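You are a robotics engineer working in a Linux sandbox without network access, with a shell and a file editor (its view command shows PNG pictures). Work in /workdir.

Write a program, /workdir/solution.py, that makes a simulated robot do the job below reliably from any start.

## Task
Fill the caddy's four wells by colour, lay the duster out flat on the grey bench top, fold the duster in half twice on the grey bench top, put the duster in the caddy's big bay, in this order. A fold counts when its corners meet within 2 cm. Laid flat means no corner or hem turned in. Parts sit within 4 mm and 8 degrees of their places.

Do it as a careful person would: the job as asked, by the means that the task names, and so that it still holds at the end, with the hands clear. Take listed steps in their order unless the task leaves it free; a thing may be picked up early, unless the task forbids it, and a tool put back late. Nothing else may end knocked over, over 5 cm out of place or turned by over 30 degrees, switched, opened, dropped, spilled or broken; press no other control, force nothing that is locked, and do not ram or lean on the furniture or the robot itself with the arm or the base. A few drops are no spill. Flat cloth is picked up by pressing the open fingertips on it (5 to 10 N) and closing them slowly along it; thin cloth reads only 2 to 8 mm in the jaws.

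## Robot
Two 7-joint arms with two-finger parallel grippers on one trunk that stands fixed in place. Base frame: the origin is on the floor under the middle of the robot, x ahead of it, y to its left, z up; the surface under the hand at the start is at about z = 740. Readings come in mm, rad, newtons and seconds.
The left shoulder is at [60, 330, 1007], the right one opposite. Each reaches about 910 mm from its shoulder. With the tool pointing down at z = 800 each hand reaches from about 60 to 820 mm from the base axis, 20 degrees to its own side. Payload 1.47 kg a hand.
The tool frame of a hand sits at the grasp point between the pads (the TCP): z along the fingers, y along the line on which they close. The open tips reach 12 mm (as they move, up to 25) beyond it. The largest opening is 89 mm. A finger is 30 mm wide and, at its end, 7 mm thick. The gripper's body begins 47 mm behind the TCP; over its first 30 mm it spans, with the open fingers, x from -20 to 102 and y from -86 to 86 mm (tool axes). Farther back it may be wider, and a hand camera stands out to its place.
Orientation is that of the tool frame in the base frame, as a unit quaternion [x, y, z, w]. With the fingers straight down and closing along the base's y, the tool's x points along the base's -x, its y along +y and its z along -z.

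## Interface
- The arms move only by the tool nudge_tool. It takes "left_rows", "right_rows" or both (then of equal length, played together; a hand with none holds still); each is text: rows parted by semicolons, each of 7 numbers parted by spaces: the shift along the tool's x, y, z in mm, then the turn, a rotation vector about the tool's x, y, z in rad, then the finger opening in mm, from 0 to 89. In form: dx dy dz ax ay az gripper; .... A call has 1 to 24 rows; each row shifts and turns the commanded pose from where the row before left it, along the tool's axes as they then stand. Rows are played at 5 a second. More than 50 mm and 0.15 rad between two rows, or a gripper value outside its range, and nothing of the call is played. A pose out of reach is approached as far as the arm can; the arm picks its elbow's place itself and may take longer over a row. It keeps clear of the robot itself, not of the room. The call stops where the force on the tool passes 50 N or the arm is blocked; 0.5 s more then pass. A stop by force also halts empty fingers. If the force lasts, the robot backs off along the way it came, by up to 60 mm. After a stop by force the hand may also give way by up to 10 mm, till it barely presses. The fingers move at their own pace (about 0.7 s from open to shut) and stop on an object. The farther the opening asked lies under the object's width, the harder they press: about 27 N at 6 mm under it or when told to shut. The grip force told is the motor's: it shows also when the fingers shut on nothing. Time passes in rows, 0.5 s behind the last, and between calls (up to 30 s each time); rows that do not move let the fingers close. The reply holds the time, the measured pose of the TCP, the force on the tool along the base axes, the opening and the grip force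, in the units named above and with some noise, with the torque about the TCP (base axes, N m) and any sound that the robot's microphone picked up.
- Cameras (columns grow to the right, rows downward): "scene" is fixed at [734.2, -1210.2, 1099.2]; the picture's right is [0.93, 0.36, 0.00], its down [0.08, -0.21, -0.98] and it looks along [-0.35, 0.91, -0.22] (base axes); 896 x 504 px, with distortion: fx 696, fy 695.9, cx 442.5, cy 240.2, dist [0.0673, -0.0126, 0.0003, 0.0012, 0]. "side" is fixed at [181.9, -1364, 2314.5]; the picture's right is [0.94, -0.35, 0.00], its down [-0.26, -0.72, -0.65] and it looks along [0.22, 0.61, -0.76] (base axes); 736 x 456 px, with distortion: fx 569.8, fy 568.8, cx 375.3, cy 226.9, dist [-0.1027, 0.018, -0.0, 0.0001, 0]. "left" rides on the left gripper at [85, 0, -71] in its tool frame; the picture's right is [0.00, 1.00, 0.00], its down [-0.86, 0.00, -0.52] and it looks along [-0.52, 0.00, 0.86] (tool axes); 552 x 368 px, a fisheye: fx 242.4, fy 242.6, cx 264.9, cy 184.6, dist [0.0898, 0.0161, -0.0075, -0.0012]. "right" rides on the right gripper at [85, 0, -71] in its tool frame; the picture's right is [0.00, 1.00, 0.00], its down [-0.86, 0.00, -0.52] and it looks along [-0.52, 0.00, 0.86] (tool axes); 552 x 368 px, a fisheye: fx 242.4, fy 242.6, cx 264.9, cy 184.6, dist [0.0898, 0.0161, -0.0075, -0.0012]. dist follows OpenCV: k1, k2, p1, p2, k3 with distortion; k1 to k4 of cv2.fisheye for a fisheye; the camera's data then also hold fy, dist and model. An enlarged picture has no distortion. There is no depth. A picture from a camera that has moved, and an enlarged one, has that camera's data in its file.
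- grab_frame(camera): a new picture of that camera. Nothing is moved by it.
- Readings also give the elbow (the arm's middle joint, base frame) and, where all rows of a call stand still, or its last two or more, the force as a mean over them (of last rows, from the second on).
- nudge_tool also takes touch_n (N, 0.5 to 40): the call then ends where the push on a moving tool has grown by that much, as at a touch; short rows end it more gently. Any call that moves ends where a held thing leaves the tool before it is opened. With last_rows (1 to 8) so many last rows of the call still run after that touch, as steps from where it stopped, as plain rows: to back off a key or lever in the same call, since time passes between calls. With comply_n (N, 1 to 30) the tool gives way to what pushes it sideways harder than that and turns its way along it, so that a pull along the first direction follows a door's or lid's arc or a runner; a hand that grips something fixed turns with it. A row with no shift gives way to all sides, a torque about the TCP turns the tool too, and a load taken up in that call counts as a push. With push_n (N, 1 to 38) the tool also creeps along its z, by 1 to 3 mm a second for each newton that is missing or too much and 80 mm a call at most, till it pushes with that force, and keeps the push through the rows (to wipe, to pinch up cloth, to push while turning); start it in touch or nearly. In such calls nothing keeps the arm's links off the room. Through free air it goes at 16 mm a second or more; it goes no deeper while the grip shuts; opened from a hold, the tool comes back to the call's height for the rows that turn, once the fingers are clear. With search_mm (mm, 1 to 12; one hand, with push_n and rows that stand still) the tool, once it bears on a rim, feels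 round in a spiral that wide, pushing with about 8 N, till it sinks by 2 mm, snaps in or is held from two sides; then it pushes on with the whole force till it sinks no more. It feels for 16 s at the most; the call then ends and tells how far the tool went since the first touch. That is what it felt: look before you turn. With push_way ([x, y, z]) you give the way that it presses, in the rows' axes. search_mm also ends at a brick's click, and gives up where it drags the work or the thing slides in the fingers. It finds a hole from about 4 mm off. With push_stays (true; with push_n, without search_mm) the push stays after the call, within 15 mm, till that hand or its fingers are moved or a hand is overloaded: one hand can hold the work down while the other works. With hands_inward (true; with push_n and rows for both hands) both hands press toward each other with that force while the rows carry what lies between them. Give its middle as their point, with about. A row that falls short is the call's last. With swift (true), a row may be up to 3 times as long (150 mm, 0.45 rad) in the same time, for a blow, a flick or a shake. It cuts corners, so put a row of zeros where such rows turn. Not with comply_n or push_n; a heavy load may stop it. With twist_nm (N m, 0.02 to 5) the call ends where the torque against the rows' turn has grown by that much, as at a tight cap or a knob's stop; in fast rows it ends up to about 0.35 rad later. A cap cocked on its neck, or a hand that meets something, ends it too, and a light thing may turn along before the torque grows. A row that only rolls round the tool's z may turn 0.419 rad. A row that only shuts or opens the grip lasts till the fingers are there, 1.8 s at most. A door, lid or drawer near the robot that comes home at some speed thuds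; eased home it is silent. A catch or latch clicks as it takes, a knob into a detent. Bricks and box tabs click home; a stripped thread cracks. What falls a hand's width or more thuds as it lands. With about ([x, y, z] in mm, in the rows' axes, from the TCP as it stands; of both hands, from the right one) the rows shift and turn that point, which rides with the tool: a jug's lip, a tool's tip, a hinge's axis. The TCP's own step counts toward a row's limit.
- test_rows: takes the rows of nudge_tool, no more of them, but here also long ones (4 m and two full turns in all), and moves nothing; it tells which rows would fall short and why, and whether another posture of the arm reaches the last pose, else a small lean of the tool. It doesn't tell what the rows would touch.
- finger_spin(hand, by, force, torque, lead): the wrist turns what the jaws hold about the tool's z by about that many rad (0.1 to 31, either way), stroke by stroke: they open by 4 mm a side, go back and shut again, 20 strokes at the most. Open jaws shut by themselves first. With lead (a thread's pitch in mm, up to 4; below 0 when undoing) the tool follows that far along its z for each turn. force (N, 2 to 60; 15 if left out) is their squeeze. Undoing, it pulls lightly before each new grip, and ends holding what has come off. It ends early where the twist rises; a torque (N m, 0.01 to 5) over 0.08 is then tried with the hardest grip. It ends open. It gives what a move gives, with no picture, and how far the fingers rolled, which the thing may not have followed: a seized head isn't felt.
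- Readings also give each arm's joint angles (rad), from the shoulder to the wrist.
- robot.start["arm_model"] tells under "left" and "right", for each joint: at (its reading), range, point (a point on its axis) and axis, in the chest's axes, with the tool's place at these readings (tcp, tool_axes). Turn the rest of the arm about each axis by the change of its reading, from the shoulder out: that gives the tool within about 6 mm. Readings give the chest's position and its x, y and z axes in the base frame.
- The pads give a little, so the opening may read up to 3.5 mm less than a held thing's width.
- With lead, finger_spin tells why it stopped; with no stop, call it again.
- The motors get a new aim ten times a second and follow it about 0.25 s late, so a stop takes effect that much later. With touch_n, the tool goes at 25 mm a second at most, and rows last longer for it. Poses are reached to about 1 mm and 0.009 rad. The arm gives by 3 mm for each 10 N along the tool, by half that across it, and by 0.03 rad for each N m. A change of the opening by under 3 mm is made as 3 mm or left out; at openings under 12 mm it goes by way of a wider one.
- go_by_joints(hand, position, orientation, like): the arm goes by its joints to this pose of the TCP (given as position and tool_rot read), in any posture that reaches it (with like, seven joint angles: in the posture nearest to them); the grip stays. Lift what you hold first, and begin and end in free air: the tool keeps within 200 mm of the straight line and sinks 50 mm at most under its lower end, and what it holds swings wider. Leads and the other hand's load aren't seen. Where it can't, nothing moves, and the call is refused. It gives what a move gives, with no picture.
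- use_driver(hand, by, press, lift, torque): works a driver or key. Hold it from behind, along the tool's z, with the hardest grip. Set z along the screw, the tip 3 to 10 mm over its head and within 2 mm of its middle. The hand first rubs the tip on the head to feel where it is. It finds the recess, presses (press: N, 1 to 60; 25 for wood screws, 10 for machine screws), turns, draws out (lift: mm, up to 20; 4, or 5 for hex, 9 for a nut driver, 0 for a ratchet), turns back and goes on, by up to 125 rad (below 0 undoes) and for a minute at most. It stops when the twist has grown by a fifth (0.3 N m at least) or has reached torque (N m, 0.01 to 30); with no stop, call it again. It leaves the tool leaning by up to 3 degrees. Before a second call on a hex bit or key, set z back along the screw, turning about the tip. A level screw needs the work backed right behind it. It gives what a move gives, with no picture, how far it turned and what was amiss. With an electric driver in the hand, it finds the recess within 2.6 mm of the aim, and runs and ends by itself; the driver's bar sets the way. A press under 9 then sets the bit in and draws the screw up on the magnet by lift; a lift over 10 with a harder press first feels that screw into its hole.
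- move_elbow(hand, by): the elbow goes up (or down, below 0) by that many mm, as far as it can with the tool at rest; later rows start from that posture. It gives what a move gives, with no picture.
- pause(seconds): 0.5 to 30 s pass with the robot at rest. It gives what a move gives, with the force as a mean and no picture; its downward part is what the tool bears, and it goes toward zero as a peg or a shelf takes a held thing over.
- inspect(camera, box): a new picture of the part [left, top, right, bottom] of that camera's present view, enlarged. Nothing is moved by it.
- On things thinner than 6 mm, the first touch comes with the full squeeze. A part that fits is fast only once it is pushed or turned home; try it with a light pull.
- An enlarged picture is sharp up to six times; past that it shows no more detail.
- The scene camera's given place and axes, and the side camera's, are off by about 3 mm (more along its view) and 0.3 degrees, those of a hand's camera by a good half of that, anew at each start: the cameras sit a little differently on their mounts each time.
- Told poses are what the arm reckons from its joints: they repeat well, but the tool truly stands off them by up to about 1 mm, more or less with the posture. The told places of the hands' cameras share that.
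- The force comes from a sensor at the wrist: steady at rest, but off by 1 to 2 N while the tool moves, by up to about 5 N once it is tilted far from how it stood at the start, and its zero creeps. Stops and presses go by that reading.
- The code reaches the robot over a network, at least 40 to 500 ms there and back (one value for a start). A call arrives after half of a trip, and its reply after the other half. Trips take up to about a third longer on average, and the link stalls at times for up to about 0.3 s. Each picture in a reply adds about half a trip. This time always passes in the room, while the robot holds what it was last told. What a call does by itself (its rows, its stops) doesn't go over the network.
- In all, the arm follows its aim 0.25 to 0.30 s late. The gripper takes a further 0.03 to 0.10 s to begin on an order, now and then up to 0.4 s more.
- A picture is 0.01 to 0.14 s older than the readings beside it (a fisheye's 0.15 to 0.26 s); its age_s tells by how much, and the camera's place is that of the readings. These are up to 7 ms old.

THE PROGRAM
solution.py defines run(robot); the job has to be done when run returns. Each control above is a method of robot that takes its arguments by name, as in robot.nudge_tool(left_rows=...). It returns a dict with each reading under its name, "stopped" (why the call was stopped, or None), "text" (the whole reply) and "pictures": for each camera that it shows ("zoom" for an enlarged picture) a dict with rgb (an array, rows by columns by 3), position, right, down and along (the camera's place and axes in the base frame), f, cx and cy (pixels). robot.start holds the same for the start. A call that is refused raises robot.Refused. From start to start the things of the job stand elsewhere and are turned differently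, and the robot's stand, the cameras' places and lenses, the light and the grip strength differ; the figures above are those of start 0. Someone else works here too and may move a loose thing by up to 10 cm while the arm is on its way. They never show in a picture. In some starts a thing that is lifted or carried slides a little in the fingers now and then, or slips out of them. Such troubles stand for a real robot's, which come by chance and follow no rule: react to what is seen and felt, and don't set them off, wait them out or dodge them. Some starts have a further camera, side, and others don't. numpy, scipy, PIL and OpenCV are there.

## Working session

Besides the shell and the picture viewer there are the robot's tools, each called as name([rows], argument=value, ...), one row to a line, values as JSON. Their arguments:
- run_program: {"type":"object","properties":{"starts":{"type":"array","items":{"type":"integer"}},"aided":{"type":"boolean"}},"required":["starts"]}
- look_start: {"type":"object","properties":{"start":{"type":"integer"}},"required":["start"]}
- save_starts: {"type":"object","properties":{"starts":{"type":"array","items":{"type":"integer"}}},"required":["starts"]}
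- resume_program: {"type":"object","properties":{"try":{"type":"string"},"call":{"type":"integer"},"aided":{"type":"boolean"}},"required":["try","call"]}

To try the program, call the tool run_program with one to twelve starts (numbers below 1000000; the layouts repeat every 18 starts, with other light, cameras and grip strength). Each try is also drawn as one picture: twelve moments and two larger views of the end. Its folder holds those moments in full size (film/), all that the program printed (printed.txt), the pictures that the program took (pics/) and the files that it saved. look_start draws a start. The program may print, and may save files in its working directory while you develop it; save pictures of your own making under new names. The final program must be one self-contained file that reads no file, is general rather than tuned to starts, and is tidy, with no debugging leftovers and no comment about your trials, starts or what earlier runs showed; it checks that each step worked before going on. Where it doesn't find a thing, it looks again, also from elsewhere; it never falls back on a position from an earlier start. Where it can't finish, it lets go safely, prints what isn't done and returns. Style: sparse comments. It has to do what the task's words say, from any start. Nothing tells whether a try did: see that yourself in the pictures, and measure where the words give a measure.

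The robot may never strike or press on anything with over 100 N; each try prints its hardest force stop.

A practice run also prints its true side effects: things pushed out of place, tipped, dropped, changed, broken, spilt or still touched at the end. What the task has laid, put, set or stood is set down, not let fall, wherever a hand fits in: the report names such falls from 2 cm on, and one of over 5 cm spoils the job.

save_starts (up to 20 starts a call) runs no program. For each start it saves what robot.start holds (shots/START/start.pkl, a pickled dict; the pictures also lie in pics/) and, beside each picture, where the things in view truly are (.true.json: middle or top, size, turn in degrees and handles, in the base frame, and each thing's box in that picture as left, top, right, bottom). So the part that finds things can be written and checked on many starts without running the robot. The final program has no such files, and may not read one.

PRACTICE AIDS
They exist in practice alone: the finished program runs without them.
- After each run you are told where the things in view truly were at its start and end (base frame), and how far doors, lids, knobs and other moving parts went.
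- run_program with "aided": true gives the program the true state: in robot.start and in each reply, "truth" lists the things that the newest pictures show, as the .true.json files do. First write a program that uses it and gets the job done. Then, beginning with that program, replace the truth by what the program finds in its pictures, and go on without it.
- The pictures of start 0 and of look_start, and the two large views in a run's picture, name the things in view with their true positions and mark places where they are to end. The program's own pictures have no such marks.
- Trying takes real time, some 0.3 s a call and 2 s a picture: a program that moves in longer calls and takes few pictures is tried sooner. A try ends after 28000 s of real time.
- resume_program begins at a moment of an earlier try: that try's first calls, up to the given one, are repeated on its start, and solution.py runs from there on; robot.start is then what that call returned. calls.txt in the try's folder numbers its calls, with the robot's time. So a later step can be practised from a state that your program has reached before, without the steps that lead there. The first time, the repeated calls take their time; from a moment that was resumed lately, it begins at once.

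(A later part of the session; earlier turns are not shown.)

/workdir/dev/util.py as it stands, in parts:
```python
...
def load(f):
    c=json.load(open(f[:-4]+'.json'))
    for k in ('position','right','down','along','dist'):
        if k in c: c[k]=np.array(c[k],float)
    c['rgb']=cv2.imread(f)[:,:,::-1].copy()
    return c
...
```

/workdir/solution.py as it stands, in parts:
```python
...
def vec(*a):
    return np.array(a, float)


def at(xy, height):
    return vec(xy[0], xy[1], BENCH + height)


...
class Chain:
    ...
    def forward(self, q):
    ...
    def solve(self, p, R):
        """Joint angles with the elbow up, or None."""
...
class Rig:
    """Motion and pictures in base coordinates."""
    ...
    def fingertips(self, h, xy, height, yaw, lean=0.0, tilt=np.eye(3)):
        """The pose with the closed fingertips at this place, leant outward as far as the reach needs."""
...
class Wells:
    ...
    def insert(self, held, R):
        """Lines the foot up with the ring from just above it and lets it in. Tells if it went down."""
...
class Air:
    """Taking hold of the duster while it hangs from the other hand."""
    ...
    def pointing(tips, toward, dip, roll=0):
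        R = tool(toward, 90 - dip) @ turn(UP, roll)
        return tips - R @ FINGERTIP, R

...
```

```bash
cd /workdir; python3 - <<'E'
import cv2,numpy as np
fs=['runs/033_start10/v05_32_reach.png','runs/033_start10/v06_36_hang2.png','runs/033_start10/v12_73_hang2.png','runs/033_start10/v18_110_hang2.png']
ims=[cv2.resize(cv2.imread(f),(400,400)) for f in fs]
a=np.hstack(ims)
b=cv2.imread('runs/033_start0/film.png'); print(b.shape)
b=cv2.resize(b,(1600,int(b.shape[0]*1600/b.shape[1])))
cv2.imwrite('v/a.png',np.vstack([a,b]))
E
grep -n "leant\|blocked" runs/033_start0/log.txt | head -3; cat runs/033_start0/printed.txt | head
```

```text
(1000, 1280, 3)
19:[58 131s 503w]    ! nudge_tool the left forearm leant on something, up to 24 N / stopped in row 8 (left hand): the arm was blocked; the commanded pose is now the measured one
20:[59 134s 526w]    ! nudge_tool the left forearm leant on something, up to 9 N
21:[61 140s 536w]    ! nudge_tool stopped in row 4 (right hand): the arm was blocked (hand on the other arm); the commanded pose is now the measured one
```

View /workdir/v/a.png

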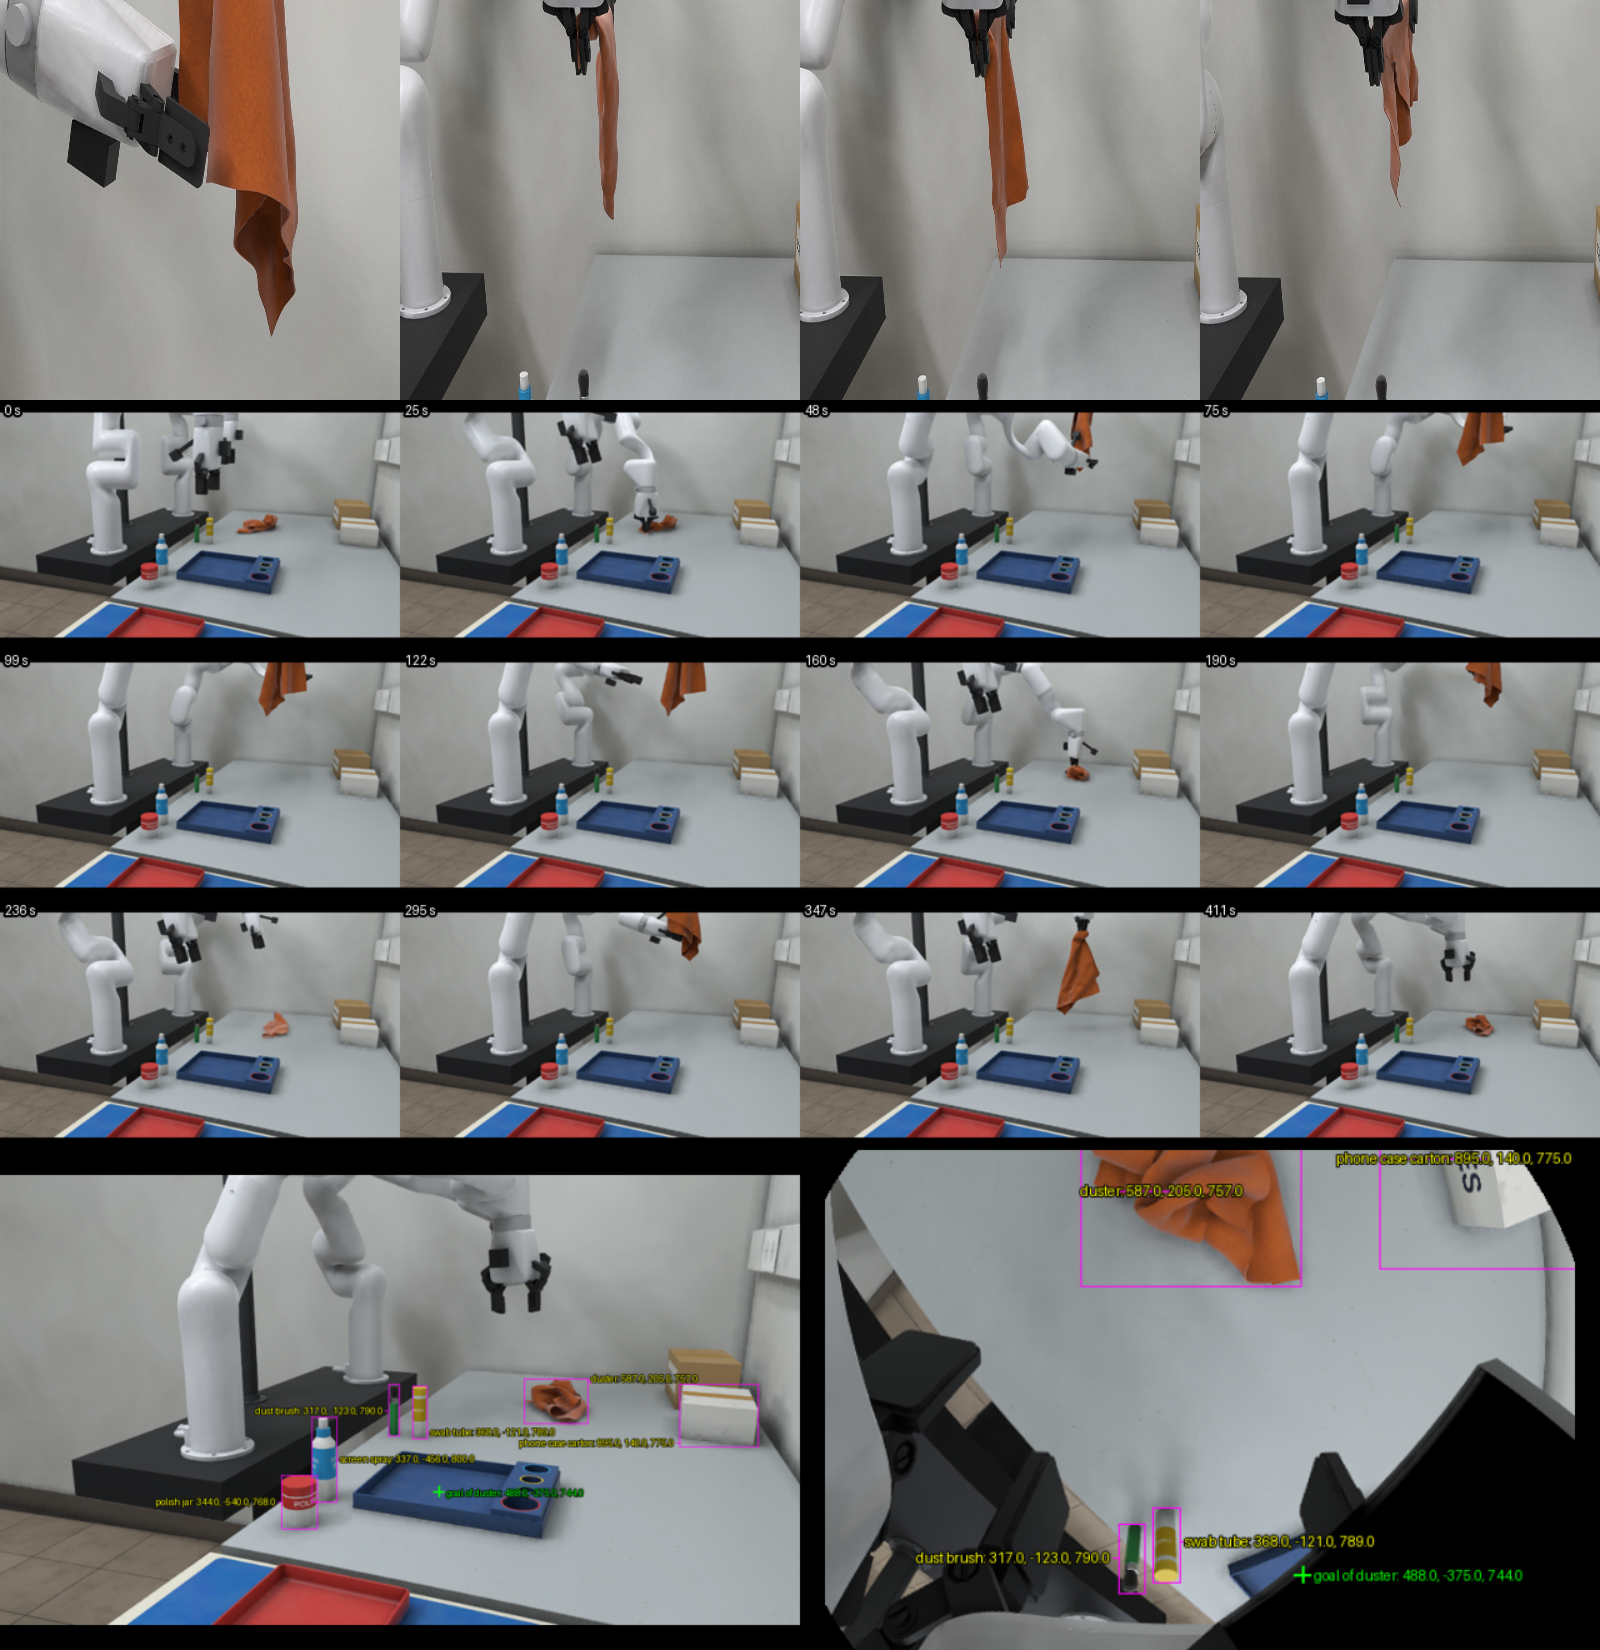

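```bash
cd /workdir; for s in 21 28; do grep -E 'pinched|centre|drawn|size|hang |bay' runs/033_start$s/log.txt | awk -F'[][ ]' '$2>80' | tail -32 | cut -c1-200; echo; done; python3 - <<'E'
import json,cv2,numpy as np
ims=[]
for s,ns in ((10,(162,165,167)),(18,(142,145,147)),(21,(125,128,130))):
    row=[]
    L=[json.loads(l) for l in open(f'runs/033_start{s}/pics.txt')]
    for r in L:
        if r['n'] in ns:
            row.append(cv2.imread(f'runs/033_start{s}/'+r['file'])[:, :])
    print(s,len(row))
    while len(row)<3: row.append(np.zeros_like(row[0]))
    ims.append(np.hstack([cv2.resize(r,(552,368)) for r in row]))
cv2.imwrite('v/a.png',np.vstack(ims))
E
```

```text
[84 214s 682w] size 147.2 297.6 0.99 (6 8 287 292 295 300) | TRUE 580,-59,741 582,-51,743 584,241,743 582,236,741 0.51
[86 217s 686w] centre left [508.7  89.5] -0.69 [-145.5  148.5] -0.90 | TRUE 580,-59,741 582,-51,743 584,241,743 582,236,741 0.51
[88 228s 718w] pinched (3.20)
[89 228s 719w] drawn (11.5) | TRUE 580,-54,741 582,-39,745 589,223,743 589,223,741 0.45
[93 236s 740w] size 148.7 296.5 0.96 (2 16 275 275 291 291) | TRUE 580,-60,741 582,-44,744 591,231,743 591,231,741 0.5
[95 239s 744w] centre left [509.7  88.6] -3.90 [-143.5  151. ] -0.50 | TRUE 580,-60,741 582,-44,744 591,231,743 591,231,741 0.5
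[97 248s 769w] pinched (2.90)
[98 248s 772w] drawn (40.5) | TRUE 569,-52,741 573,-36,744 596,212,743 594,210,741 0.43
[102 255s 789w] size 149.3 293.7 0.96 (3 16 269 271 285 287) | TRUE 577,-56,741 579,-40,744 598,230,743 597,228,741 0.49
[104 258s 792w] centre left [510.2  93.1] -6.34 [-141.  147.] -1.40 | TRUE 577,-56,741 579,-40,744 598,230,743 597,228,741 0.49
[106 270s 823w] pinched (4.80)
[107 270s 825w] drawn (22.0) | TRUE 574,-50,741 577,-35,744 601,218,743 600,216,741 0.45
[111 278s 846w] size 147.9 291.8 0.97 (3 17 271 273 288 290) | TRUE 579,-59,741 582,-43,744 597,230,743 596,228,741 0.5
[113 281s 851w] centre left [512.   89.4] -4.79 [-142.   148.5] -0.80 | TRUE 579,-59,741 582,-43,744 597,230,743 596,228,741 0.5
[115 292s 893w] pinched (3.80)
[116 292s 895w] drawn (26.0) | TRUE 581,-51,741 584,-36,744 601,213,743 600,210,741 0.45
[118 294s 904w] drawn (26.0 27.5) 3.50 | TRUE 581,-45,741 583,-30,744 602,209,743 601,206,741 0.44
[123 303s 931w] size 147.5 293.0 0.97 (3 16 275 277 290 292) | TRUE 578,-51,742 581,-36,745 599,240,743 598,238,741 0.5
[125 306s 934w] centre left [512.5  99.4] -5.29 [-142.   149.5] -0.80 | TRUE 578,-51,742 581,-36,745 599,240,743 598,238,741 0.5
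[127 319s 979w] pinched (4.50)
[128 319s 980w] drawn (34.5) | TRUE 576,-38,741 580,-20,744 600,227,743 599,225,741 0.43
[130 321s 988w] drawn (34.5 43.0) 3.20 | TRUE 573,-26,741 576,-7,744 594,225,743 593,223,741 0.42
[132 325s 1010w] hang | TRUE 570,272,759 570,259,779 564,294,768 550,271,758 0.1
[138 337s 1076w] size 150.1 157.0 0.90 (3 18 20 21 23 31) | TRUE 579,148,741 578,125,741 577,146,743 559,150,743 0.25
[143 357s 1168w] pinched (9.00)
[151 379s 1283w] size 141.6 156.8 0.87 (11 11 22 45 49 50) | TRUE 660,-399,745 616,-390,745 665,-389,747 665,-378,747 0.23
[157 395s 1333w] pinched (7.00)
[169 419s 1437w] pinched (2.60) [   5.6   29.7 -186.4] 80 (156.9 -308.0 1288.0) | TRUE 588,24,1136 589,31,1149 641,9,1248 623,21,1237 0.13
[182 438s 1570w] pinched (2.60) [  -4.3   74.  -259.6] -95 (193.9 346.0 1272.2) | TRUE 568,25,1269 577,35,1268 532,114,1012 609,111,1045 0.11

[88 214s 648w] pinched (2.40 6.00)
[101 250s 722w] pinched (2.40 2.40)
[114 288s 804w] pinched (2.00 3.60)
[126 319s 884w] centre left [624.4 249.4] 91.7 [-147.  146.] 1.00 | TRUE 782,-16,741 772,274,742 479,263,741 489,-28,741 0.99
[126 319s 884w] centre right [631.8  -2.3] 91.7 [-147.5  141. ] 0.00 | TRUE 782,-16,741 772,274,742 479,263,741 489,-28,741 0.99
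[129 343s 944w] pinched (3.60 2.40)
[131 347s 960w] hang | TRUE 693,-19,762 689,270,762 686,272,764 690,-20,764 0.07
[138 368s 1013w] size 147.7 296.7 0.99 (2 5 293 293 295 295) | TRUE 612,-20,743 610,273,744 607,275,741 612,-20,741 0.51
[140 371s 1018w] centre left [537.6 127.1] 0.81 [-149.  147.] 1.40 | TRUE 612,-20,743 610,273,744 607,275,741 612,-20,741 0.51
[142 383s 1081w] pinched (3.20)
[143 383s 1084w] drawn (34.0) | TRUE 612,-6,743 609,258,744 607,260,741 611,-5,741 0.43
[145 386s 1103w] drawn (34.0 35.0) 2.80 | TRUE 607,4,744 608,260,744 606,264,741 606,4,741 0.43
[150 398s 1158w] size 147.5 293.6 0.97 (2 5 289 289 293 293) | TRUE 602,-12,743 617,277,744 616,281,741 601,-12,741 0.5
[152 402s 1163w] centre left [538.3 138.6] -2.68 [-147.5  143.5] 0.60 | TRUE 602,-12,743 617,277,744 616,281,741 601,-12,741 0.5
[154 414s 1237w] pinched (7.10)
[155 414s 1241w] drawn (29.0) | TRUE 602,0,744 617,263,744 616,268,741 602,1,741 0.45
[157 416s 1258w] drawn (29.0 32.5) 3.60 | TRUE 596,7,744 609,264,745 609,269,741 596,7,741 0.43

10 3
18 3
21 3
```

View /workdir/v/a.png

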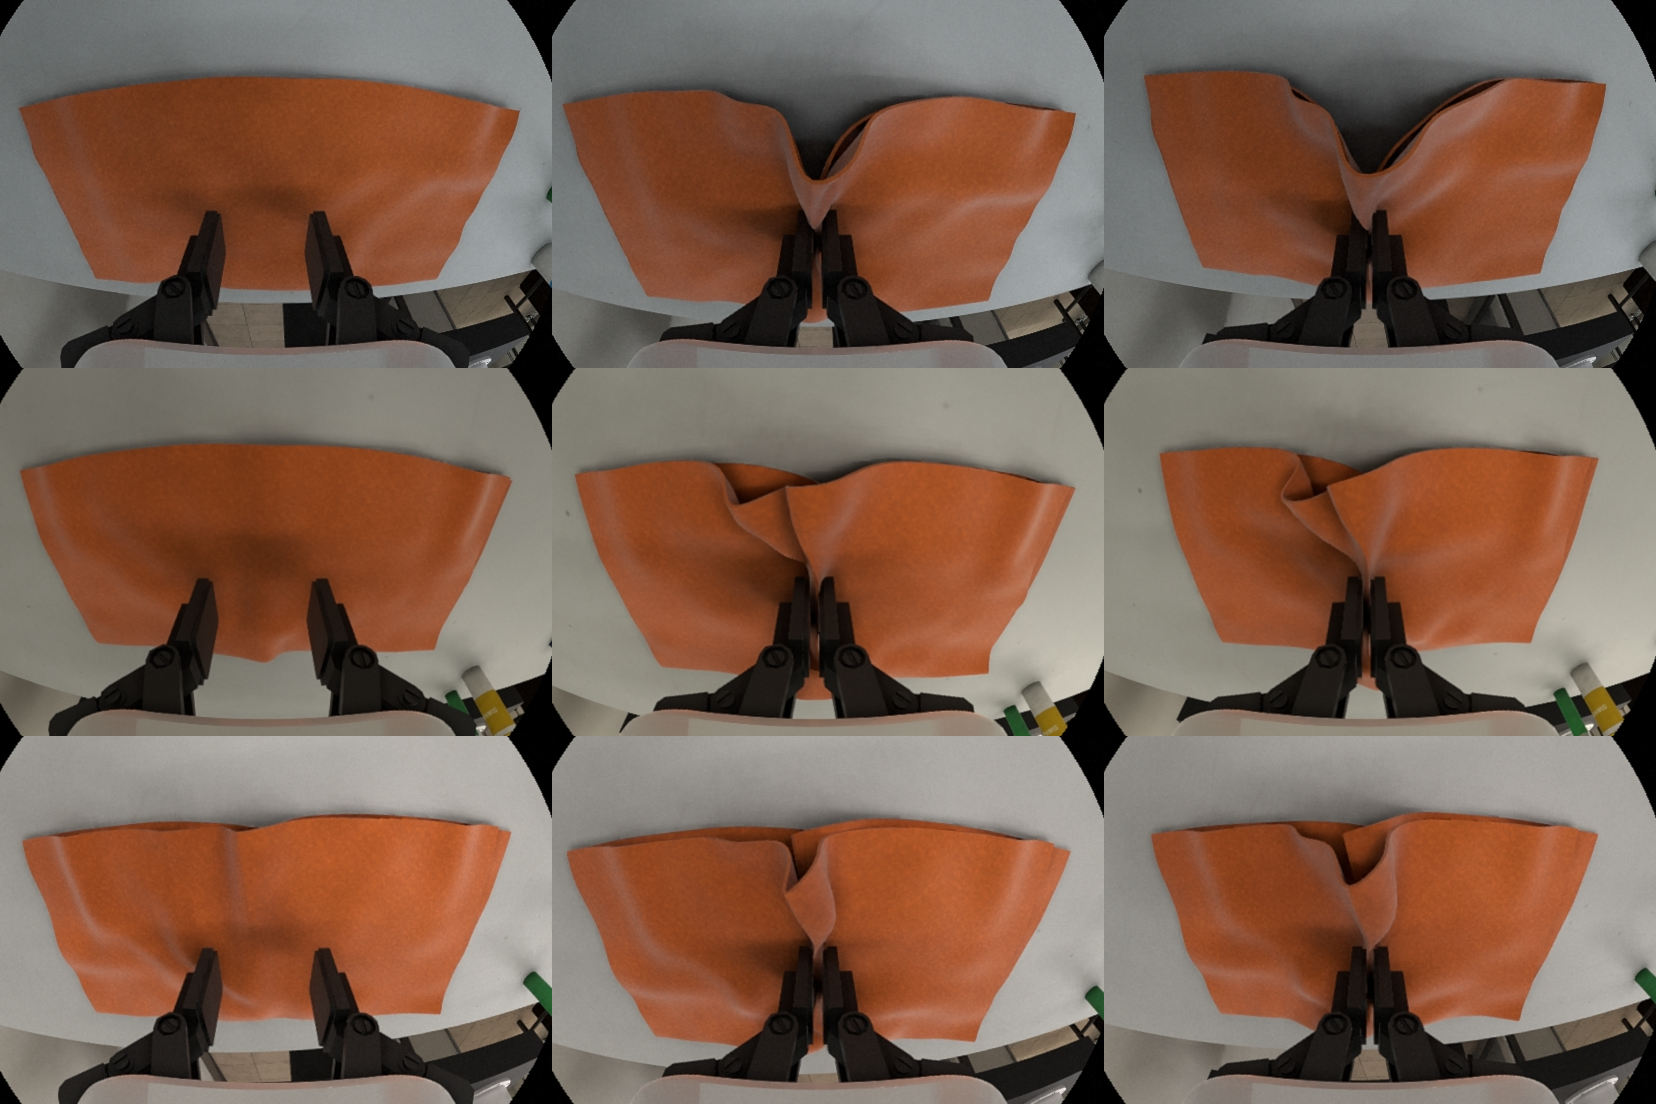

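```bash
cd /workdir/dev; cat t13.py; cat > t14.py <<'E'
import pickle,sys
sys.path.insert(0,'/workdir')
from solution import *
import solution
s=pickle.load(open('/workdir/shots/0/start.pkl','rb'))
class R: start=s
rig=Rig(R())
c=rig.chain['left']
print(np.round(c.lo,2),np.round(c.hi,2)); print(np.round(c.points),np.round(c.axes,2),c.at,c.wrist_back,c.wrist_side)
top=at((590,20),600)
for toward,tips in ((-5,top+(-6,-41,-189)),(-5,top+(-37,2,-200)),(-5,top+(-30,50,-280)),(-95,top+(-3,50,-262)),(-95,top+(30,70,-200)),(-50,top+(-30,50,-230))):
    p,Rm=Air.pointing(tips,toward,20)
    for pp in (p-130*Rm[:,2],p):
        q=c.solve(pp,Rm); print(toward,np.round(pp),None if q is None else (np.round(q,2).tolist(),np.round(c.forward(q)[2][3]).tolist()))
for x,y,h in ((550,130,360),(550,220,360),(410,220,345),(260,220,345),(260,220,235),(390,220,90),(700,220,3)):
  for yaw,lean in ((-90,25),(-90,0),(-45,0)):
    p,Rm=rig.fingertips('left',vec(x,y),h,yaw,lean); q=c.solve(p,Rm); print(x,y,h,yaw,lean,np.round(q,2).tolist(),np.round(c.forward(q)[2][3]).tolist())
E
python3 t14.py; python3 - <<'E'
import json,glob
for s in (0,3,10,12):
    t=json.load(open(glob.glob(f'/workdir/shots/{s}/pics/*scene.true.json')[0]))
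    print(s,[ (x['name'],x.get('top') or x.get('centre'),x.get('size')) for x in (t if isinstance(t,list) else t.get('things',t)) if 'bench' in x['name'] or 'wall' in x['name']])
E
```

```text
exec(open('/workdir/solution.py').read())
import pickle
class R: pass
r=R(); r.start=pickle.load(open('/workdir/shots/0/start.pkl','rb'))
rig=Rig(r)
print(turn(np.r_[perp(vec(0,1)),0],35)@tool(0)[:,2], tool(0,35,-90)[:,2])
def sh(tag,h,p,Rm):
    q=rig.chain[h].solve(p,Rm)
    print(tag,h,np.round(p),np.round(Rm[:,2],2).tolist(),None if q is None else (fmt(q.tolist()),np.round(rig.chain[h].forward(q)[2][3])),round(rig.chain[h].spare(p,Rm)))
for x in (525,595):
  for y in (-20,90,170):
    sh('far','left',*rig.fingertips('left',vec(x+56,y),0 if y>0 else 160,0,-8))
    sh('near','right',*rig.fingertips('right',vec(x-56,y),0 if y>0 else 160,180,-22))
sh('park','right',*rig.parked('right')[:2])
sh('side','right',*rig.fingertips('right',vec(600,30),160,-90,-22))
[-3.  -2.  -3.  -0.1 -3.  -1.7 -3. ] [3.  2.1 3.  3.2 3.  3.1 3. ]
[[  60.  330. 1007.]
 [  60.  330. 1007.]
 [  32.  354. 1298.]
 [  71.  319. 1304.]
 [ 333.   86. 1295.]
 [ 333.   86. 1295.]
 [ 390.   35. 1198.]] [[ 0.   0.  -1. ]
 [ 0.7  0.8  0. ]
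 [ 0.1 -0.1 -1. ]
 [ 0.7  0.8  0. ]
 [-0.7  0.6  0.2]
 [ 0.7  0.8  0. ]
 [ 0.  -0.   1. ]] [ 0.7 -0.1  0.   1.9  0.   1.3 -2.4] 246.757718714558 76.07409865021766
-5 [ 438.   -8. 1204.] ([0.94, -0.4, 0.05, 2.21, -1.3, 0.86, 1.59], [20.0, 380.0, 1297.0])
-5 [ 560.  -19. 1160.] ([0.75, -0.08, -0.01, 2.01, -1.48, 0.61, 1.71], [82.0, 310.0, 1303.0])
-5 [ 407.   35. 1193.] ([0.9, -0.59, 0.08, 2.38, -1.26, 0.84, 1.57], [-17.0, 420.0, 1280.0])
-5 [ 529.   24. 1149.] ([0.67, -0.24, 0.03, 2.2, -1.52, 0.57, 1.75], [44.0, 341.0, 1304.0])
-5 [ 414.   83. 1113.] ([0.7, -0.68, 0.1, 2.64, -1.43, 0.63, 1.75], [-54.0, 419.0, 1267.0])
-5 [ 536.   72. 1069.] ([0.56, -0.23, 0.02, 2.36, -1.88, 0.48, 2.11], [46.0, 338.0, 1304.0])
-95 [ 600.  216. 1131.] ([-0.26, 0.35, 0.04, 1.5, 1.13, 1.75, -1.95], [207.0, 367.0, 1263.0])
-95 [ 589.   94. 1087.] ([-0.03, 0.3, 0.05, 1.7, 1.21, 1.48, -1.99], [196.0, 331.0, 1272.0])
-95 [ 633.  236. 1193.] ([-0.29, 0.51, 0.05, 1.13, 1.16, 1.86, -1.75], [242.0, 382.0, 1237.0])
-95 [ 622.  114. 1149.] ([-0.07, 0.38, 0.05, 1.43, 1.19, 1.58, -1.83], [218.0, 338.0, 1259.0])
-50 [ 466.  182. 1163.] ([0.26, -0.72, -0.11, 2.55, 1.27, 0.65, -1.55], [-87.0, 374.0, 1262.0])
-50 [ 544.   89. 1119.] ([0.44, -0.3, -0.05, 2.31, 1.68, 0.44, -1.88], [29.0, 347.0, 1302.0])
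550 130 360 -90 25 [0.16, 0.07, 0.02, 1.57, 0.43, 1.43, -1.44] [133.0, 317.0, 1295.0]
550 130 360 -90 0 [0.38, 0.21, 0.01, 1.32, -0.0, 1.61, -1.18] [166.0, 287.0, 1282.0]
550 130 360 -45 0 [0.38, 0.21, 0.0, 1.32, -0.0, 1.61, -0.4] [166.0, 287.0, 1282.0]
550 220 360 -90 25 [-0.03, 0.05, 0.02, 1.58, 0.44, 1.52, -1.6] [128.0, 330.0, 1297.0]
550 220 360 -90 0 [0.21, 0.11, 0.01, 1.45, -0.0, 1.58, -1.35] [142.0, 312.0, 1292.0]
550 220 360 -45 0 [0.21, 0.11, 0.01, 1.45, -0.0, 1.58, -0.56] [142.0, 311.0, 1292.0]
410 220 345 -90 25 [0.0, -0.43, -0.01, 2.1, 0.43, 1.49, -1.62] [-14.0, 330.0, 1295.0]
410 220 345 -90 0 [0.29, -0.37, 0.01, 1.99, 0.0, 1.52, -1.27] [7.0, 345.0, 1299.0]
410 220 345 -45 0 [0.3, -0.37, 0.0, 1.99, 0.0, 1.52, -0.48] [7.0, 346.0, 1299.0]
260 220 345 -90 25 [0.06, -0.95, -0.05, 2.41, 0.4, 1.66, -1.5] [-147.0, 344.0, 1220.0]
260 220 345 -90 0 [0.5, -0.83, 0.0, 2.29, 0.0, 1.68, -1.07] [-98.0, 416.0, 1244.0]
260 220 345 -45 0 [0.5, -0.83, 0.0, 2.29, 0.0, 1.68, -0.28] [-98.0, 416.0, 1244.0]
260 220 235 -90 25 [0.04, -1.04, -0.04, 2.75, 0.41, 1.43, -1.6] [-166.0, 342.0, 1200.0]
260 220 235 -90 0 [0.5, -0.91, 0.0, 2.65, 0.0, 1.4, -1.07] [-115.0, 424.0, 1228.0]
260 220 235 -45 0 [0.5, -0.91, 0.0, 2.65, 0.0, 1.4, -0.28] [-114.0, 425.0, 1229.0]
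390 220 90 -90 25 [0.06, -0.25, 0.02, 2.68, 0.64, 0.79, -1.97] [38.0, 330.0, 1304.0]
390 220 90 -90 0 [0.31, -0.23, 0.01, 2.64, 0.0, 0.74, -1.25] [45.0, 334.0, 1304.0]
390 220 90 -45 0 [0.31, -0.23, 0.01, 2.64, 0.0, 0.74, -0.47] [45.0, 334.0, 1304.0]
700 220 3 -90 25 [-0.03, 0.84, 0.08, 1.42, 0.48, 0.93, -1.85] [314.0, 333.0, 1163.0]
700 220 3 -90 0 [0.16, 0.85, 0.02, 1.38, -0.02, 0.92, -1.39] [311.0, 289.0, 1162.0]
700 220 3 -45 0 [0.16, 0.84, 0.01, 1.38, -0.01, 0.92, -0.61] [311.0, 288.0, 1162.0]
0 [('grey bench top', [635.0, -30.0, 740.0], [1180.0, 680.0])]
3 [('grey bench top', [735.0, 20.0, 740.0], [1180.0, 680.0])]
10 [('grey bench top', [785.0, -30.0, 740.0], [1180.0, 680.0])]
12 [('grey bench top', [635.0, -30.0, 740.0], [1180.0, 680.0])]
```

```bash
cd /workdir; for s in 0 9 12 13 15 27; do echo "== $s"; grep -E 'leant|pinched|>>|taut|hang2|side|tip|straighten|elbow|no swing' runs/033_start$s/log.txt | sed 's/| TRUE.*//; s/nudge_tool the left forearm//; s/hardest press.*N//; s/; the commanded.*//' | cut -c1-110 | awk '{printf "%s | ", $0} /unfurl|hem/ {print ""}' | cut -c1-1100; echo; done
```

```text
== 0
[5 10s 16w] >> unfurl | 
[8 25s 77w] pinched (2.20) | [16 43s 173w] tip [ 588.7   92.9 1018.9]  | [20 50s 195w] pinched (1.90) [   2.8   34.2 -311.1] 80 (197.7 -281.0 1266.2)  | [29 69s 274w] tip [ 543.4   61.1 1031.7]  | [29 69s 274w] side 62.9 -95 110.3 308.3 116.6 | [33 78s 298w] pinched (0.00) [  15.2   19.7 -198. ] -95 (203.0 343.9 1268.1)  | [41 94s 354w] tip [ 555.6   52.7 1031.6]  | [41 94s 354w] side 74.3 -95 118.4 308.4 112.3 | [45 101s 377w] pinched (0.00) [  10.7   27.1 -190. ] -95 (198.1 346.1 1269.9)  | [53 117s 443w] tip [ 557.6   54.4 1035. ]  | [53 117s 443w] side 51.2 -5 83.0 305.0 56.8 | [57 131s 491w] pinched (1.90) [ -41.2    0.5 -222. ]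 -5 (14.2 350.0 1299.8)  | [58 131s 503w]    !  leant on something, up to 24 N / stopped in row 8 (left hand): the arm was blocked | [59 134s 526w]    !  leant on something, up to 9 N | [64 148s 542w] >> unfurl | 
[67 160s 566w] pinched (2.20) | [75 178s 611w] tip [ 589.4   73.4 1015.4]  | [79 186s 629w] pinched (2.20) [   5.6   18.9 -314.6] 80 (199.0 -286.0 1267.0)  | [88 203s 682w] tip [ 626.   110.4 1063.2]  | [88 203s 682w] side 38.1 -5 62.8 276.8 12.3 | [92 213s 709w] pinched (2.20) [  22.6   42.1 -214. ] -5 (42.0 315.9 1303.9)  | [94 217s 738w]    !  leant on something, up to 32 N /  | [95 222s 746w]    !  leant on something, up to 102 N /  / stopped in row 8 (left hand): the arm was blocked (f | [95 225s 746w] taut 79.8 283.2 True 2.20 2.20 | [96 225s 748w] hang2  | [97 225s 752w]    !  leant on something, up to 61 N /  / stopped in row 2 (left hand): the arm was blocked (fo | [98 226s 769w]    !  leant on something, up to 79 N /  / stopped in row 18 (left hand): the arm was blocked (f | [99 230s 773w]    !  leant on something, up to 51 N /  | [100 232s 774w]    !  leant on something, up to 46 N /  | [102 236s 779w] >> unfurl | 
[105 245s 801w] pinched (5.90) | [113 263s 863w] tip [ 594.8   68.9 1047.5]  | [117 270s 883w] pinched (2.20) [   4.5   15.7 -282.5] 80 (184.9 -290.0 1273.9)  | [120 274s 910w]    !  leant on something, up to 37 N /  / stopped in row 3 (left hand): the arm was blocked (f | [121 276s 922w]    ! go_by_joints the left forearm leant on something, up to 10 N /  | [126 287s 950w] tip [ 619.  112. 1055.]  | [126 287s 950w] side 32.2 -5 75.0 285.0 40.5 | [130 297s 983w] pinched (2.20) [  22.2   41.1 -210. ] -5 (41.0 317.0 1304.0)  | [132 300s 1034w]    !  leant on something, up to 8 N /  | [133 306s 1047w]    !  leant on something, up to 58 N /  /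 stopped in row 8 (left hand): the arm was blocked ( | [133 308s 1047w] taut 84.8 285.4 True 2.20 2.20 | [134 308s 1050w] hang2  | [135 308s 1072w]    !  leant on something, up to 19 N /  | [136 311s 1096w]    !  leant on something, up to 21 N /  / stopped in row 12 (left hand): the arm was blocked  | [138 320s 1148w]    !  leant on something, up to 92 N /  / stopped in row 2 (left hand): the arm was blocked ( | [140 322s 1155w]    !  leant on somet
[145 343s 1229w] pinched (1.90) | [153 361s 1300w] tip [ 573.4   99.1 1006.9]  | [157 368s 1321w] pinched (1.90) [ -14.6   43.1 -323.1] 80 (197.0 -287.2 1268.2)  | [166 387s 1396w] tip [ 591.2  117.  1050.8]  | [166 387s 1396w] side 92.7 -5 88.5 289.2 52.2 | [170 397s 1437w] pinched (1.50) [ -61.2   27.9 -200.8] -5 (-24.1 361.9 1291.0)  | [171 397s 1453w]    !  leant on something, up to 50 N /  / stopped in row 8 (left hand): the arm was blocked ( | [172 399s 1497w]    !  leant on something, up to 18 N /  | [176 410s 1519w] straighten left (40.0 182.9 1265.0) [  75.5  324.1 1304.1] (2.05 0.55 -1.87 2.16 0.42 1.11 -0 | [177 410s 1521w] >> out of time | 

== 9
[5 9s 19w] >> unfurl | 
[8 19s 51w] pinched (8.10) | [16 36s 147w] tip [ 577.4   95.  1023.4]  | [20 43s 182w] pinched (2.00) [ -13.2   33.5 -306.6] 80 (189.0 -289.9 1272.0)  | [29 62s 272w] tip [ 546.    79.5 1087.5]  | [29 62s 272w] side 69.5 -95 62.5 252.5 84.4 | [33 74s 310w] pinched (3.90) [  21.    34.2 -190. ] -95 (208.0 350.1 1264.1)  | [41 89s 363w] tip [ 549.    97.  1043.5]  | [41 89s 363w] side 65.4 -95 106.5 296.5 56.1 | [45 100s 394w] pinched (3.60) [  24.3   41.9 -190. ] -95 (212.0 353.0 1262.1)  | [53 115s 456w] tip [ 549.6   95.4 1043.2]  | [53 115s 456w] side 37.1 -5 110.8 296.8 14.9 | [57 124s 488w] pinched (2.00) [ -29.7   46.7 -186. ] -5 (-22.9 320.1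 1292.8)  | [60 136s 536w] taut 108.2 286.7 True 2.00 2.00 | [61 136s 538w] hang2  | [63 138s 567w]    !  leant on something, up to 46 N /  / stopped in row 20 (left hand): the arm was blocked | [68 157s 600w] straighten left (14.0 445.9 1277.0) [  -7.7  332.2 1296.9] (0.93 -0.56 -0.67 2.11 -0.45 1.19 0. | [70 159s 603w] >> unfurl | 
[73 169s 625w] pinched (1.10) | [81 187s 669w] tip [568.7  35.7 990.7]  | [85 194s 682w] pinched (2.00) [ -17.3  -13.7 -339.3] 80 (186.9 -296.9 1274.0)  | [91 207s 720w] >> unfurl | 
[94 218s 747w] pinched (3.90) | [107 248s 842w] >> unfurl | 
[110 258s 863w] pinched (8.40) | [118 275s 925w] tip [597.1  52.5 991. ]  | [122 286s 955w] pinched (1.70) [   9.3   -3.8 -339. ] 80 (207.8 -291.1 1262.1)  | [131 303s 1018w] tip [ 594.9  143.5 1051.1]  | [131 303s 1018w] side 46.8 -5 100.9 288.9 76.8 | [135 313s 1051w] pinched (9.20) [ -16.    4. -188.] -5 (18.0 339.0 1301.9)  | [143 326s 1112w] tip [ 593.8  139.2 1047.5]  | [143 326s 1112w] side 45.2 -5 98.5 292.5 72.4 | [147 336s 1160w] pinched (10.4) [ -15.     4.3 -194. ] -5 (20.0 338.0 1302.0)  | [155 348s 1218w] tip [ 596.3  134.8 1047. ]  | [155 348s 1218w] side 16.3 -95 83.0 293.0 53.2 | [159 355s 1250w] pinched (2.50) [  14.1   21.7 -210. ] -95 (202.9 347.0 1267.8)  | [161 363s 1295w] taut 81.8 277.7 True 2.50 1.70 | [162 363s 1298w] hang2  | [169 378s 1352w] >> unfurl | 
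[172 389s 1383w] pinched (4.50) | [180 406s 1451w] tip [ 551.5   55.  1022.9]  | [184 413s 1481w] pinched (2.80) [ -25.7   -4.2 -307.1] 80 (167.9 -295.8 1281.9)  | [193 430s 1576w] tip [ 646.5   66.5 1046.8]  | [193 430s 1576w] side 93.9 -5 95.2 293.2 36.2 | [197 440s 1614w] pinched (2.50) [ -22.2   13.4 -198. ] -5 (9.00 338.1 1300.0)  | [200 451s 1663w] taut 96.5 281.0 True 2.50 2.80 | [201 451s 1665w] hang2  | [202 451s 1672w]    !  leant on something, up to 26 N /  / stopped in row 6 (left hand): the arm was blocked | [208 465s 1728w] >> out of time | 

== 12
[4 9s 12w] straighten left (-157.1 291.0 1207.1) [-101.9  437.2 1232.6] (-0.09 -1.00 0.38 2.40 0.27 1.39 0.17) | [6 10s 15w] >> unfurl | 
[9 21s 50w] pinched (3.10) | [17 37s 152w] tip [ 596.    65.2 1023.2]  | [21 43s 180w] pinched (1.90) [   7.7   66.9 -306.8] 80 (196.1 -289.9 1268.0)  | [30 60s 253w] tip [ 574.5   12.  1035.7]  | [30 60s 253w] side 67.8 -95 66.3 304.3 64.1 | [34 66s 271w] pinched (4.00) [ -12.3   30.7 -238. ] -95 (182.9 331.8 1278.1)  | [42 81s 319w] tip [ 575.3   20.4 1035.5]  | [42 81s 319w] side 64.2 -95 62.5 304.5 44.5 | [46 87s 335w] pinched (4.00) [ -15.    33.8 -242. ] -95 (181.0 332.0 1279.0)  | [54 103s 396w] tip [ 573.8   24.6 1035.4]  | [54 103s 396w] side 38.5 -5 66.6 304.6 104.7 | [58 113s 433w] pinched (2.50) [ -19.6   -1.8 -238. ] -5 (66.8 327.9 1304.7)  | [60 122s 476w] taut 78.7 303.7 True 2.50 1.90 | [61 122s 478w] hang2  | [63 124s 509w]    !  leant on something, up to 40 N /  / stopped in row 14 (left hand): the arm was blocked (f | [69 143s 548w] >> unfurl | 
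[72 153s 568w] pinched (3.10) | [80 170s 614w] tip [ 590.3  -16.3 1038.9]  | [84 176s 628w] pinched (1.90) [  10.7  -12.8 -291.1] 80 (179.0 -317.0 1279.0)  | [93 192s 679w] tip [ 650.9   -7.6 1035.1]  | [93 192s 679w] side 104.1 -5 110.9 304.9 23.9 | [97 201s 703w] pinched (1.60) [ -29.3   22.7 -194. ] -5 (40.1 349.9 1302.8)  | [100 212s 738w] taut 106.7 289.5 True 1.60 1.60 | [101 212s 740w] hang2  | [103 215s 758w]    !  leant on something, up to 44 N /  / stopped in row 15 (left hand): the arm was blocked ( | [109 232s 788w] >> unfurl | 
[112 242s 811w] pinched (4.00) | [120 258s 930w] tip [ 604.4    7.2 1058.4]  | [124 264s 956w] pinched (1.90) [  19.    13.  -271.6] 80 (181.9 -307.2 1278.2)  | [127 268s 985w]    !  leant on something, up to 23 N /  / stopped in row 3 (left hand): the arm was blocked (f | [128 270s 998w]    ! go_by_joints the left forearm leant on something, up to 14 N /  | [133 280s 1035w] tip [ 598.8   60.8 1038.4]  | [133 280s 1035w] side 98.5 -5 98.4 301.6 44.2 | [137 290s 1090w] pinched (2.50) [ -61.9   24.1 -203.2] -5 (18.9 364.0 1300.0)  | [140 301s 1158w] taut 100.5 298.4 True 2.50 1.90 | [141 301s 1159w] hang2  | [143 304s 1199w]    !  leant on something, up to 42 N /  / stopped in row 14 (left hand): the arm was blocked  | [149 321s 1255w] >> unfurl | 
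[152 334s 1297w] pinched (6.80) | [160 350s 1363w] tip [ 581.    8. 1047.]  | [164 356s 1382w] pinched (1.90) [   9.7   12.1 -283. ] 80 (179.0 -310.1 1279.1)  | [173 373s 1456w] tip [ 595.4   43.4 1007.2]  | [173 373s 1456w] side 89.8 -5 70.8 332.8 60.1 | [177 386s 1518w] pinched (2.50) [ -53.9   28.8 -262. ] -5 (36.1 349.1 1302.9)  | [178 386s 1534w]    !  leant on something, up to 26 N /  / stopped in row 10 (left hand): the arm was blocked | [179 389s 1558w]    !  leant on something, up to 11 N /  | [183 400s 1576w] >> out of time | 

== 13
[5 10s 20w] >> unfurl | 
[8 25s 87w] pinched (8.60) | [16 42s 185w] tip [ 620.2  151.1 1003.7]  | [20 48s 211w] pinched (1.20) [  32.6   90.9 -326.3] 80 (237.0 -252.0 1233.0)  | [29 66s 299w] tip [ 603.5  129.  1046.5]  | [29 66s 299w] side 69.4 -5 90.3 293.5 148.5 | [33 80s 343w] pinched (3.90) [ -30.6   20.7 -203.2] -5 (-1.10 337.9 1298.1)  | [41 92s 385w] tip [ 588.7  136.7 1047. ]  | [41 92s 385w] side 64.8 -5 107.0 293.0 100.3 | [45 102s 426w] pinched (3.90) [ -38.2    1.4 -186. ] -5 (3.80 352.0 1298.9)  | [53 114s 477w] tip [ 592.7  138.7 1035.3]  | [53 114s 477w] side 67.8 -5 114.7 304.7 80.4 | [57 123s 513w] pinched (4.70) [ -37.9    8.2 -190. ] -5 (-1.10 350.0 1298.0)  | [58 123s 530w]    !  leant on something, up to 9 N | [59 126s 551w]    !  leant on something, up to 35 N /  | [60 132s 555w]    !  leant on something, up to 59 N /  / stopped in row 5 (left hand): the arm was blocked (fo | [60 133s 555w] taut 74.6 255.2 True 4.30 1.20 | [61 133s 557w] hang2  | [62 133s 560w]    !  leant on something, up to 31 N /  / stopped in row 2 (left hand): the arm was blocked | [63 134s 578w]    !  leant on so
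[70 156s 616w] pinched (9.00) | [78 173s 665w] tip [ 639.8   47.2 1059.1]  | [82 183s 688w] pinched (2.00) [  54.4    5.8 -270.9] 80 (218.8 -287.0 1255.0)  | [83 183s 700w]    !  leant on something, up to 91 N /  / stopped in row 10 (left hand): the arm was blocked (f | [88 198s 732w] >> unfurl | 
[91 214s 775w] pinched (6.60) | [99 231s 830w] tip [ 626.5   38.9 1047.3]  | [103 237s 848w] pinched (2.00) [  38.8  -16.1 -282.7] 80 (206.1 -296.0 1263.9)  | [106 242s 872w]    !  leant on something, up to 43 N /  / stopped in row 3 (left hand): the arm was blocked (f | [112 254s 912w] tip [ 592.4  140.8 1043. ]  | [112 254s 912w] side 39.2 -5 65.4 297.0 68.4 | [116 264s 947w] pinched (3.90) [  -7.9   31.  -231.6] -5 (25.0 332.0 1302.8)  | [124 276s 993w] tip [ 590.7  137.5 1039.3]  | [124 276s 993w] side 24.5 -95 85.1 300.7 64.8 | [128 286s 1027w] pinched (2.70) [  -4.3   34.7 -215.6] -95 (187.1 347.1 1276.0)  | [131 297s 1087w] taut 112.6 315.6 True 2.70 2.00 | [132 297s 1089w] hang2  | [139 313s 1182w] >> unfurl | 
[142 327s 1243w] pinched (4.70) | [150 345s 1324w] tip [540.1 133.  995.5]  | [154 355s 1357w] pinched (2.00) [ -38.2   74.2 -334.5] 80 (190.0 -266.0 1266.9)  | [163 373s 1426w] tip [ 571.   120.3 1035.5]  | [163 373s 1426w] side 36.3 -5 62.5 304.5 44.2 | [167 386s 1480w] pinched (2.70) [ -20.8   37.  -242. ] -5 (13.0 334.0 1300.9)  | [168 386s 1498w]    !  leant on something, up to 29 N /  / stopped in row 8 (left hand): the arm was blocked ( | [169 388s 1540w]    !  leant on something, up to 18 N /  | [174 402s 1571w] >> out of time | 

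== 15
[5 9s 14w] >> unfurl | 
[8 25s 80w] pinched (5.50) | [16 43s 174w] tip [ 609.5  174.4 1054.9]  | [20 53s 211w] pinched (3.00) [  33.   101.1 -275.1] 80 (227.9 -242.2 1237.0)  | [29 71s 277w] tip [ 614.  186. 1027.]  | [29 71s 277w] side 55.6 -5 115.0 313.0 68.1 | [33 80s 301w] pinched (3.00) [ -13.4   10.6 -198. ] -5 (9.10 328.1 1300.0)  | [35 88s 330w] taut 58.0 242.4 True 3.00 2.20 | [36 88s 332w] hang2  | [37 88s 338w]    !  leant on something, up to 28 N / stopped in row 6 (left hand): the arm was blocked (forear | [38 90s 366w]    !  leant on something, up to 10 N | [43 104s 392w] >> unfurl | 
[46 119s 441w] pinched (0.00) | [50 125s 456w] >> unfurl | 
[53 139s 516w] pinched (8.50) | [61 157s 564w] tip [ 620.3   48.9 1043. ]  | [65 164s 581w] pinched (1.90) [  29.   -20.9 -287. ] 80 (202.2 -293.0 1265.9)  | [74 180s 633w] tip [ 637.   141.3 1054.5]  | [74 180s 633w] side 85.3 -5 99.5 285.5 48.2 | [78 190s 657w] pinched (3.00) [ -22.1   33.9 -186. ] -5 (-16.0 316.8 1295.1)  | [80 199s 689w] taut 78.8 254.2 True 3.00 1.50 | [81 199s 691w] hang2  | [82 199s 703w]    !  leant on something, up to 51 N /  / stopped in row 6 (left hand): the arm was blocked (fo | [87 218s 748w] straighten left (42.1 127.9 1225.2) [  17.7  338.9 1301.4] (1.88 0.84 -2.18 2.00 0.79 1.39 -0.4 | [89 222s 753w] >> unfurl | 
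[92 236s 790w] pinched (4.80) | [100 254s 841w] tip [ 630.    88.  1011.6]  | [104 261s 862w] pinched (1.90) [  39.7   18.2 -318.4] 80 (227.9 -275.2 1245.9)  | [113 278s 932w] tip [ 613.3  120.4 1066.7]  | [113 278s 932w] side 88.0 -5 84.9 273.3 28.2 | [117 291s 982w] pinched (3.00) [ -37.7   50.2 -188.4] -5 (-45.1 290.0 1283.1)  | [120 302s 1037w] taut 97.4 281.1 True 3.00 1.90 | [121 302s 1040w] hang2  | [122 302s 1053w]    !  leant on something, up to 47 N /  / stopped in row 6 (left hand): the arm was blocked | [128 319s 1119w] >> unfurl | 
[131 330s 1161w] pinched (3.00) | [139 348s 1250w] tip [ 585.7  127.4 1039. ]  | [143 354s 1271w] pinched (1.10) [   4.3   47.1 -291. ] 80 (201.0 -271.0 1262.0)  | [152 370s 1341w] tip [ 605.2  141.5 1034.9]  | [152 370s 1341w] side 67.5 -5 87.1 305.1 57.2 | [156 380s 1373w] pinched (2.20) [ -27.5   11.8 -218. ] -5 (0.10 330.9 1298.9)  | [159 391s 1421w] taut 100.9 306.7 True 2.20 1.10 | [160 391s 1423w] hang2  | [162 394s 1471w]    !  leant on something, up to 36 N /  / stopped in row 18 (left hand): the arm was blocked  | [163 398s 1513w]    !  leant on something, up to 25 N /  | [167 412s 1536w] straighten left (56.0 446.1 1281.1) [  16.6  339.  1301.2] (1.21 -0.51 -0.78 2.04 -0.52 1.21  | [169 414s 1540w] >> out of time | 

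== 27
[5 10s 15w] >> unfurl | 
[8 22s 53w] pinched (4.00) | [16 42s 169w] tip [ 578.6  121.1 1047.4]  | [20 50s 196w] pinched (2.20) [   0.2   66.3 -282.6] 80 (198.0 -271.1 1264.0)  | [29 70s 285w] tip [ 643.9  110.9 1027. ]  | [29 70s 285w] side 106.2 -5 115.0 313.0 23.2 | [33 82s 318w] pinched (2.90) [ -37.8   49.5 -198. ] -5 (-30.9 316.8 1289.9)  | [35 90s 358w] taut 58.3 249.2 True 2.90 2.20 | [36 90s 361w] hang2  | [37 90s 372w]    !  leant on something, up to 34 N / stopped in row 6 (left hand): the arm was blocked | [38 92s 406w]    !  leant on something, up to 12 N | [43 106s 428w] >> unfurl | 
[46 119s 462w] pinched (4.00) | [58 153s 566w] straighten left (-6.20 145.0 1231.0) [ -26.   347.  1291.5] (2.11 0.84 -2.35 2.14 0.68 1.35 -0. | [60 156s 571w] >> unfurl | 
[63 168s 600w] pinched (13.0) | [71 188s 677w] tip [ 618.   124.6 1143.4]  | [75 200s 711w] pinched (2.20) [  19.1   58.6 -186.6] 80 (190.0 -284.1 1271.1)  | [84 221s 793w] tip [ 602.7  147.3 1039.3]  | [84 221s 793w] side 72.3 -5 114.7 300.7 16.3 | [88 232s 821w] pinched (0.00) [ -33.4   42.6 -186. ] -5 (-25.0 324.8 1292.1)  | [96 247s 871w] tip [ 604.  145. 1035.]  | [96 247s 871w] side 73.3 -5 115.0 305.0 27.5 | [100 258s 905w] pinched (0.00) [ -33.7   38.5 -190. ] -5 (-16.9 336.9 1293.9)  | [108 272s 954w] tip [ 600.   146.  1039.3]  | [108 272s 954w] side 75.0 -5 111.9 300.7 27.5 | [112 284s 990w] pinched (0.00) [ -38.    39.1 -188.8] -5 (-20.0 344.9 1292.8)  | [120 305s 1099w] >> unfurl | 
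[123 316s 1145w] pinched (2.90) | [131 337s 1241w] tip [ 585.3  122.6 1011. ]  | [135 345s 1265w] pinched (2.20) [   2.    58.9 -319. ] 80 (209.1 -269.9 1258.0)  | [144 364s 1341w] tip [ 603.1  138.5 1042.9]  | [144 364s 1341w] side 108.2 -5 87.1 297.1 44.2 | [148 380s 1382w] pinched (7.90) [ -66.6   60.8 -210. ] -5 (-58.0 330.0 1280.0)  | [156 394s 1442w] tip [ 605.3  134.3 1042.6]  | [156 394s 1442w] side 106.1 -5 83.4 297.4 44.2 | [160 406s 1494w] pinched (2.50) [ -62.1   62.4 -214. ] -5 (-54.6 322.1 1282.0)  | [163 417s 1549w] taut 99.2 316.4 True 2.50 2.20 | [164 417s 1552w] hang2  | [166 420s 1587w]    !  leant on something, up to 20 N / stopped in row 15 (left hand): the arm was blocked (fo | [167 424s 1612w]    !  leant on something, up to 11 N | [173 441s 1636w] straighten left (42.1 478.9 1263.9) [ -22.3  353.1 1292.2] (1.23 -0.65 -0.67 2.14 -0.59 1.31  | [175 444s 1640w] >> out of time | 
```

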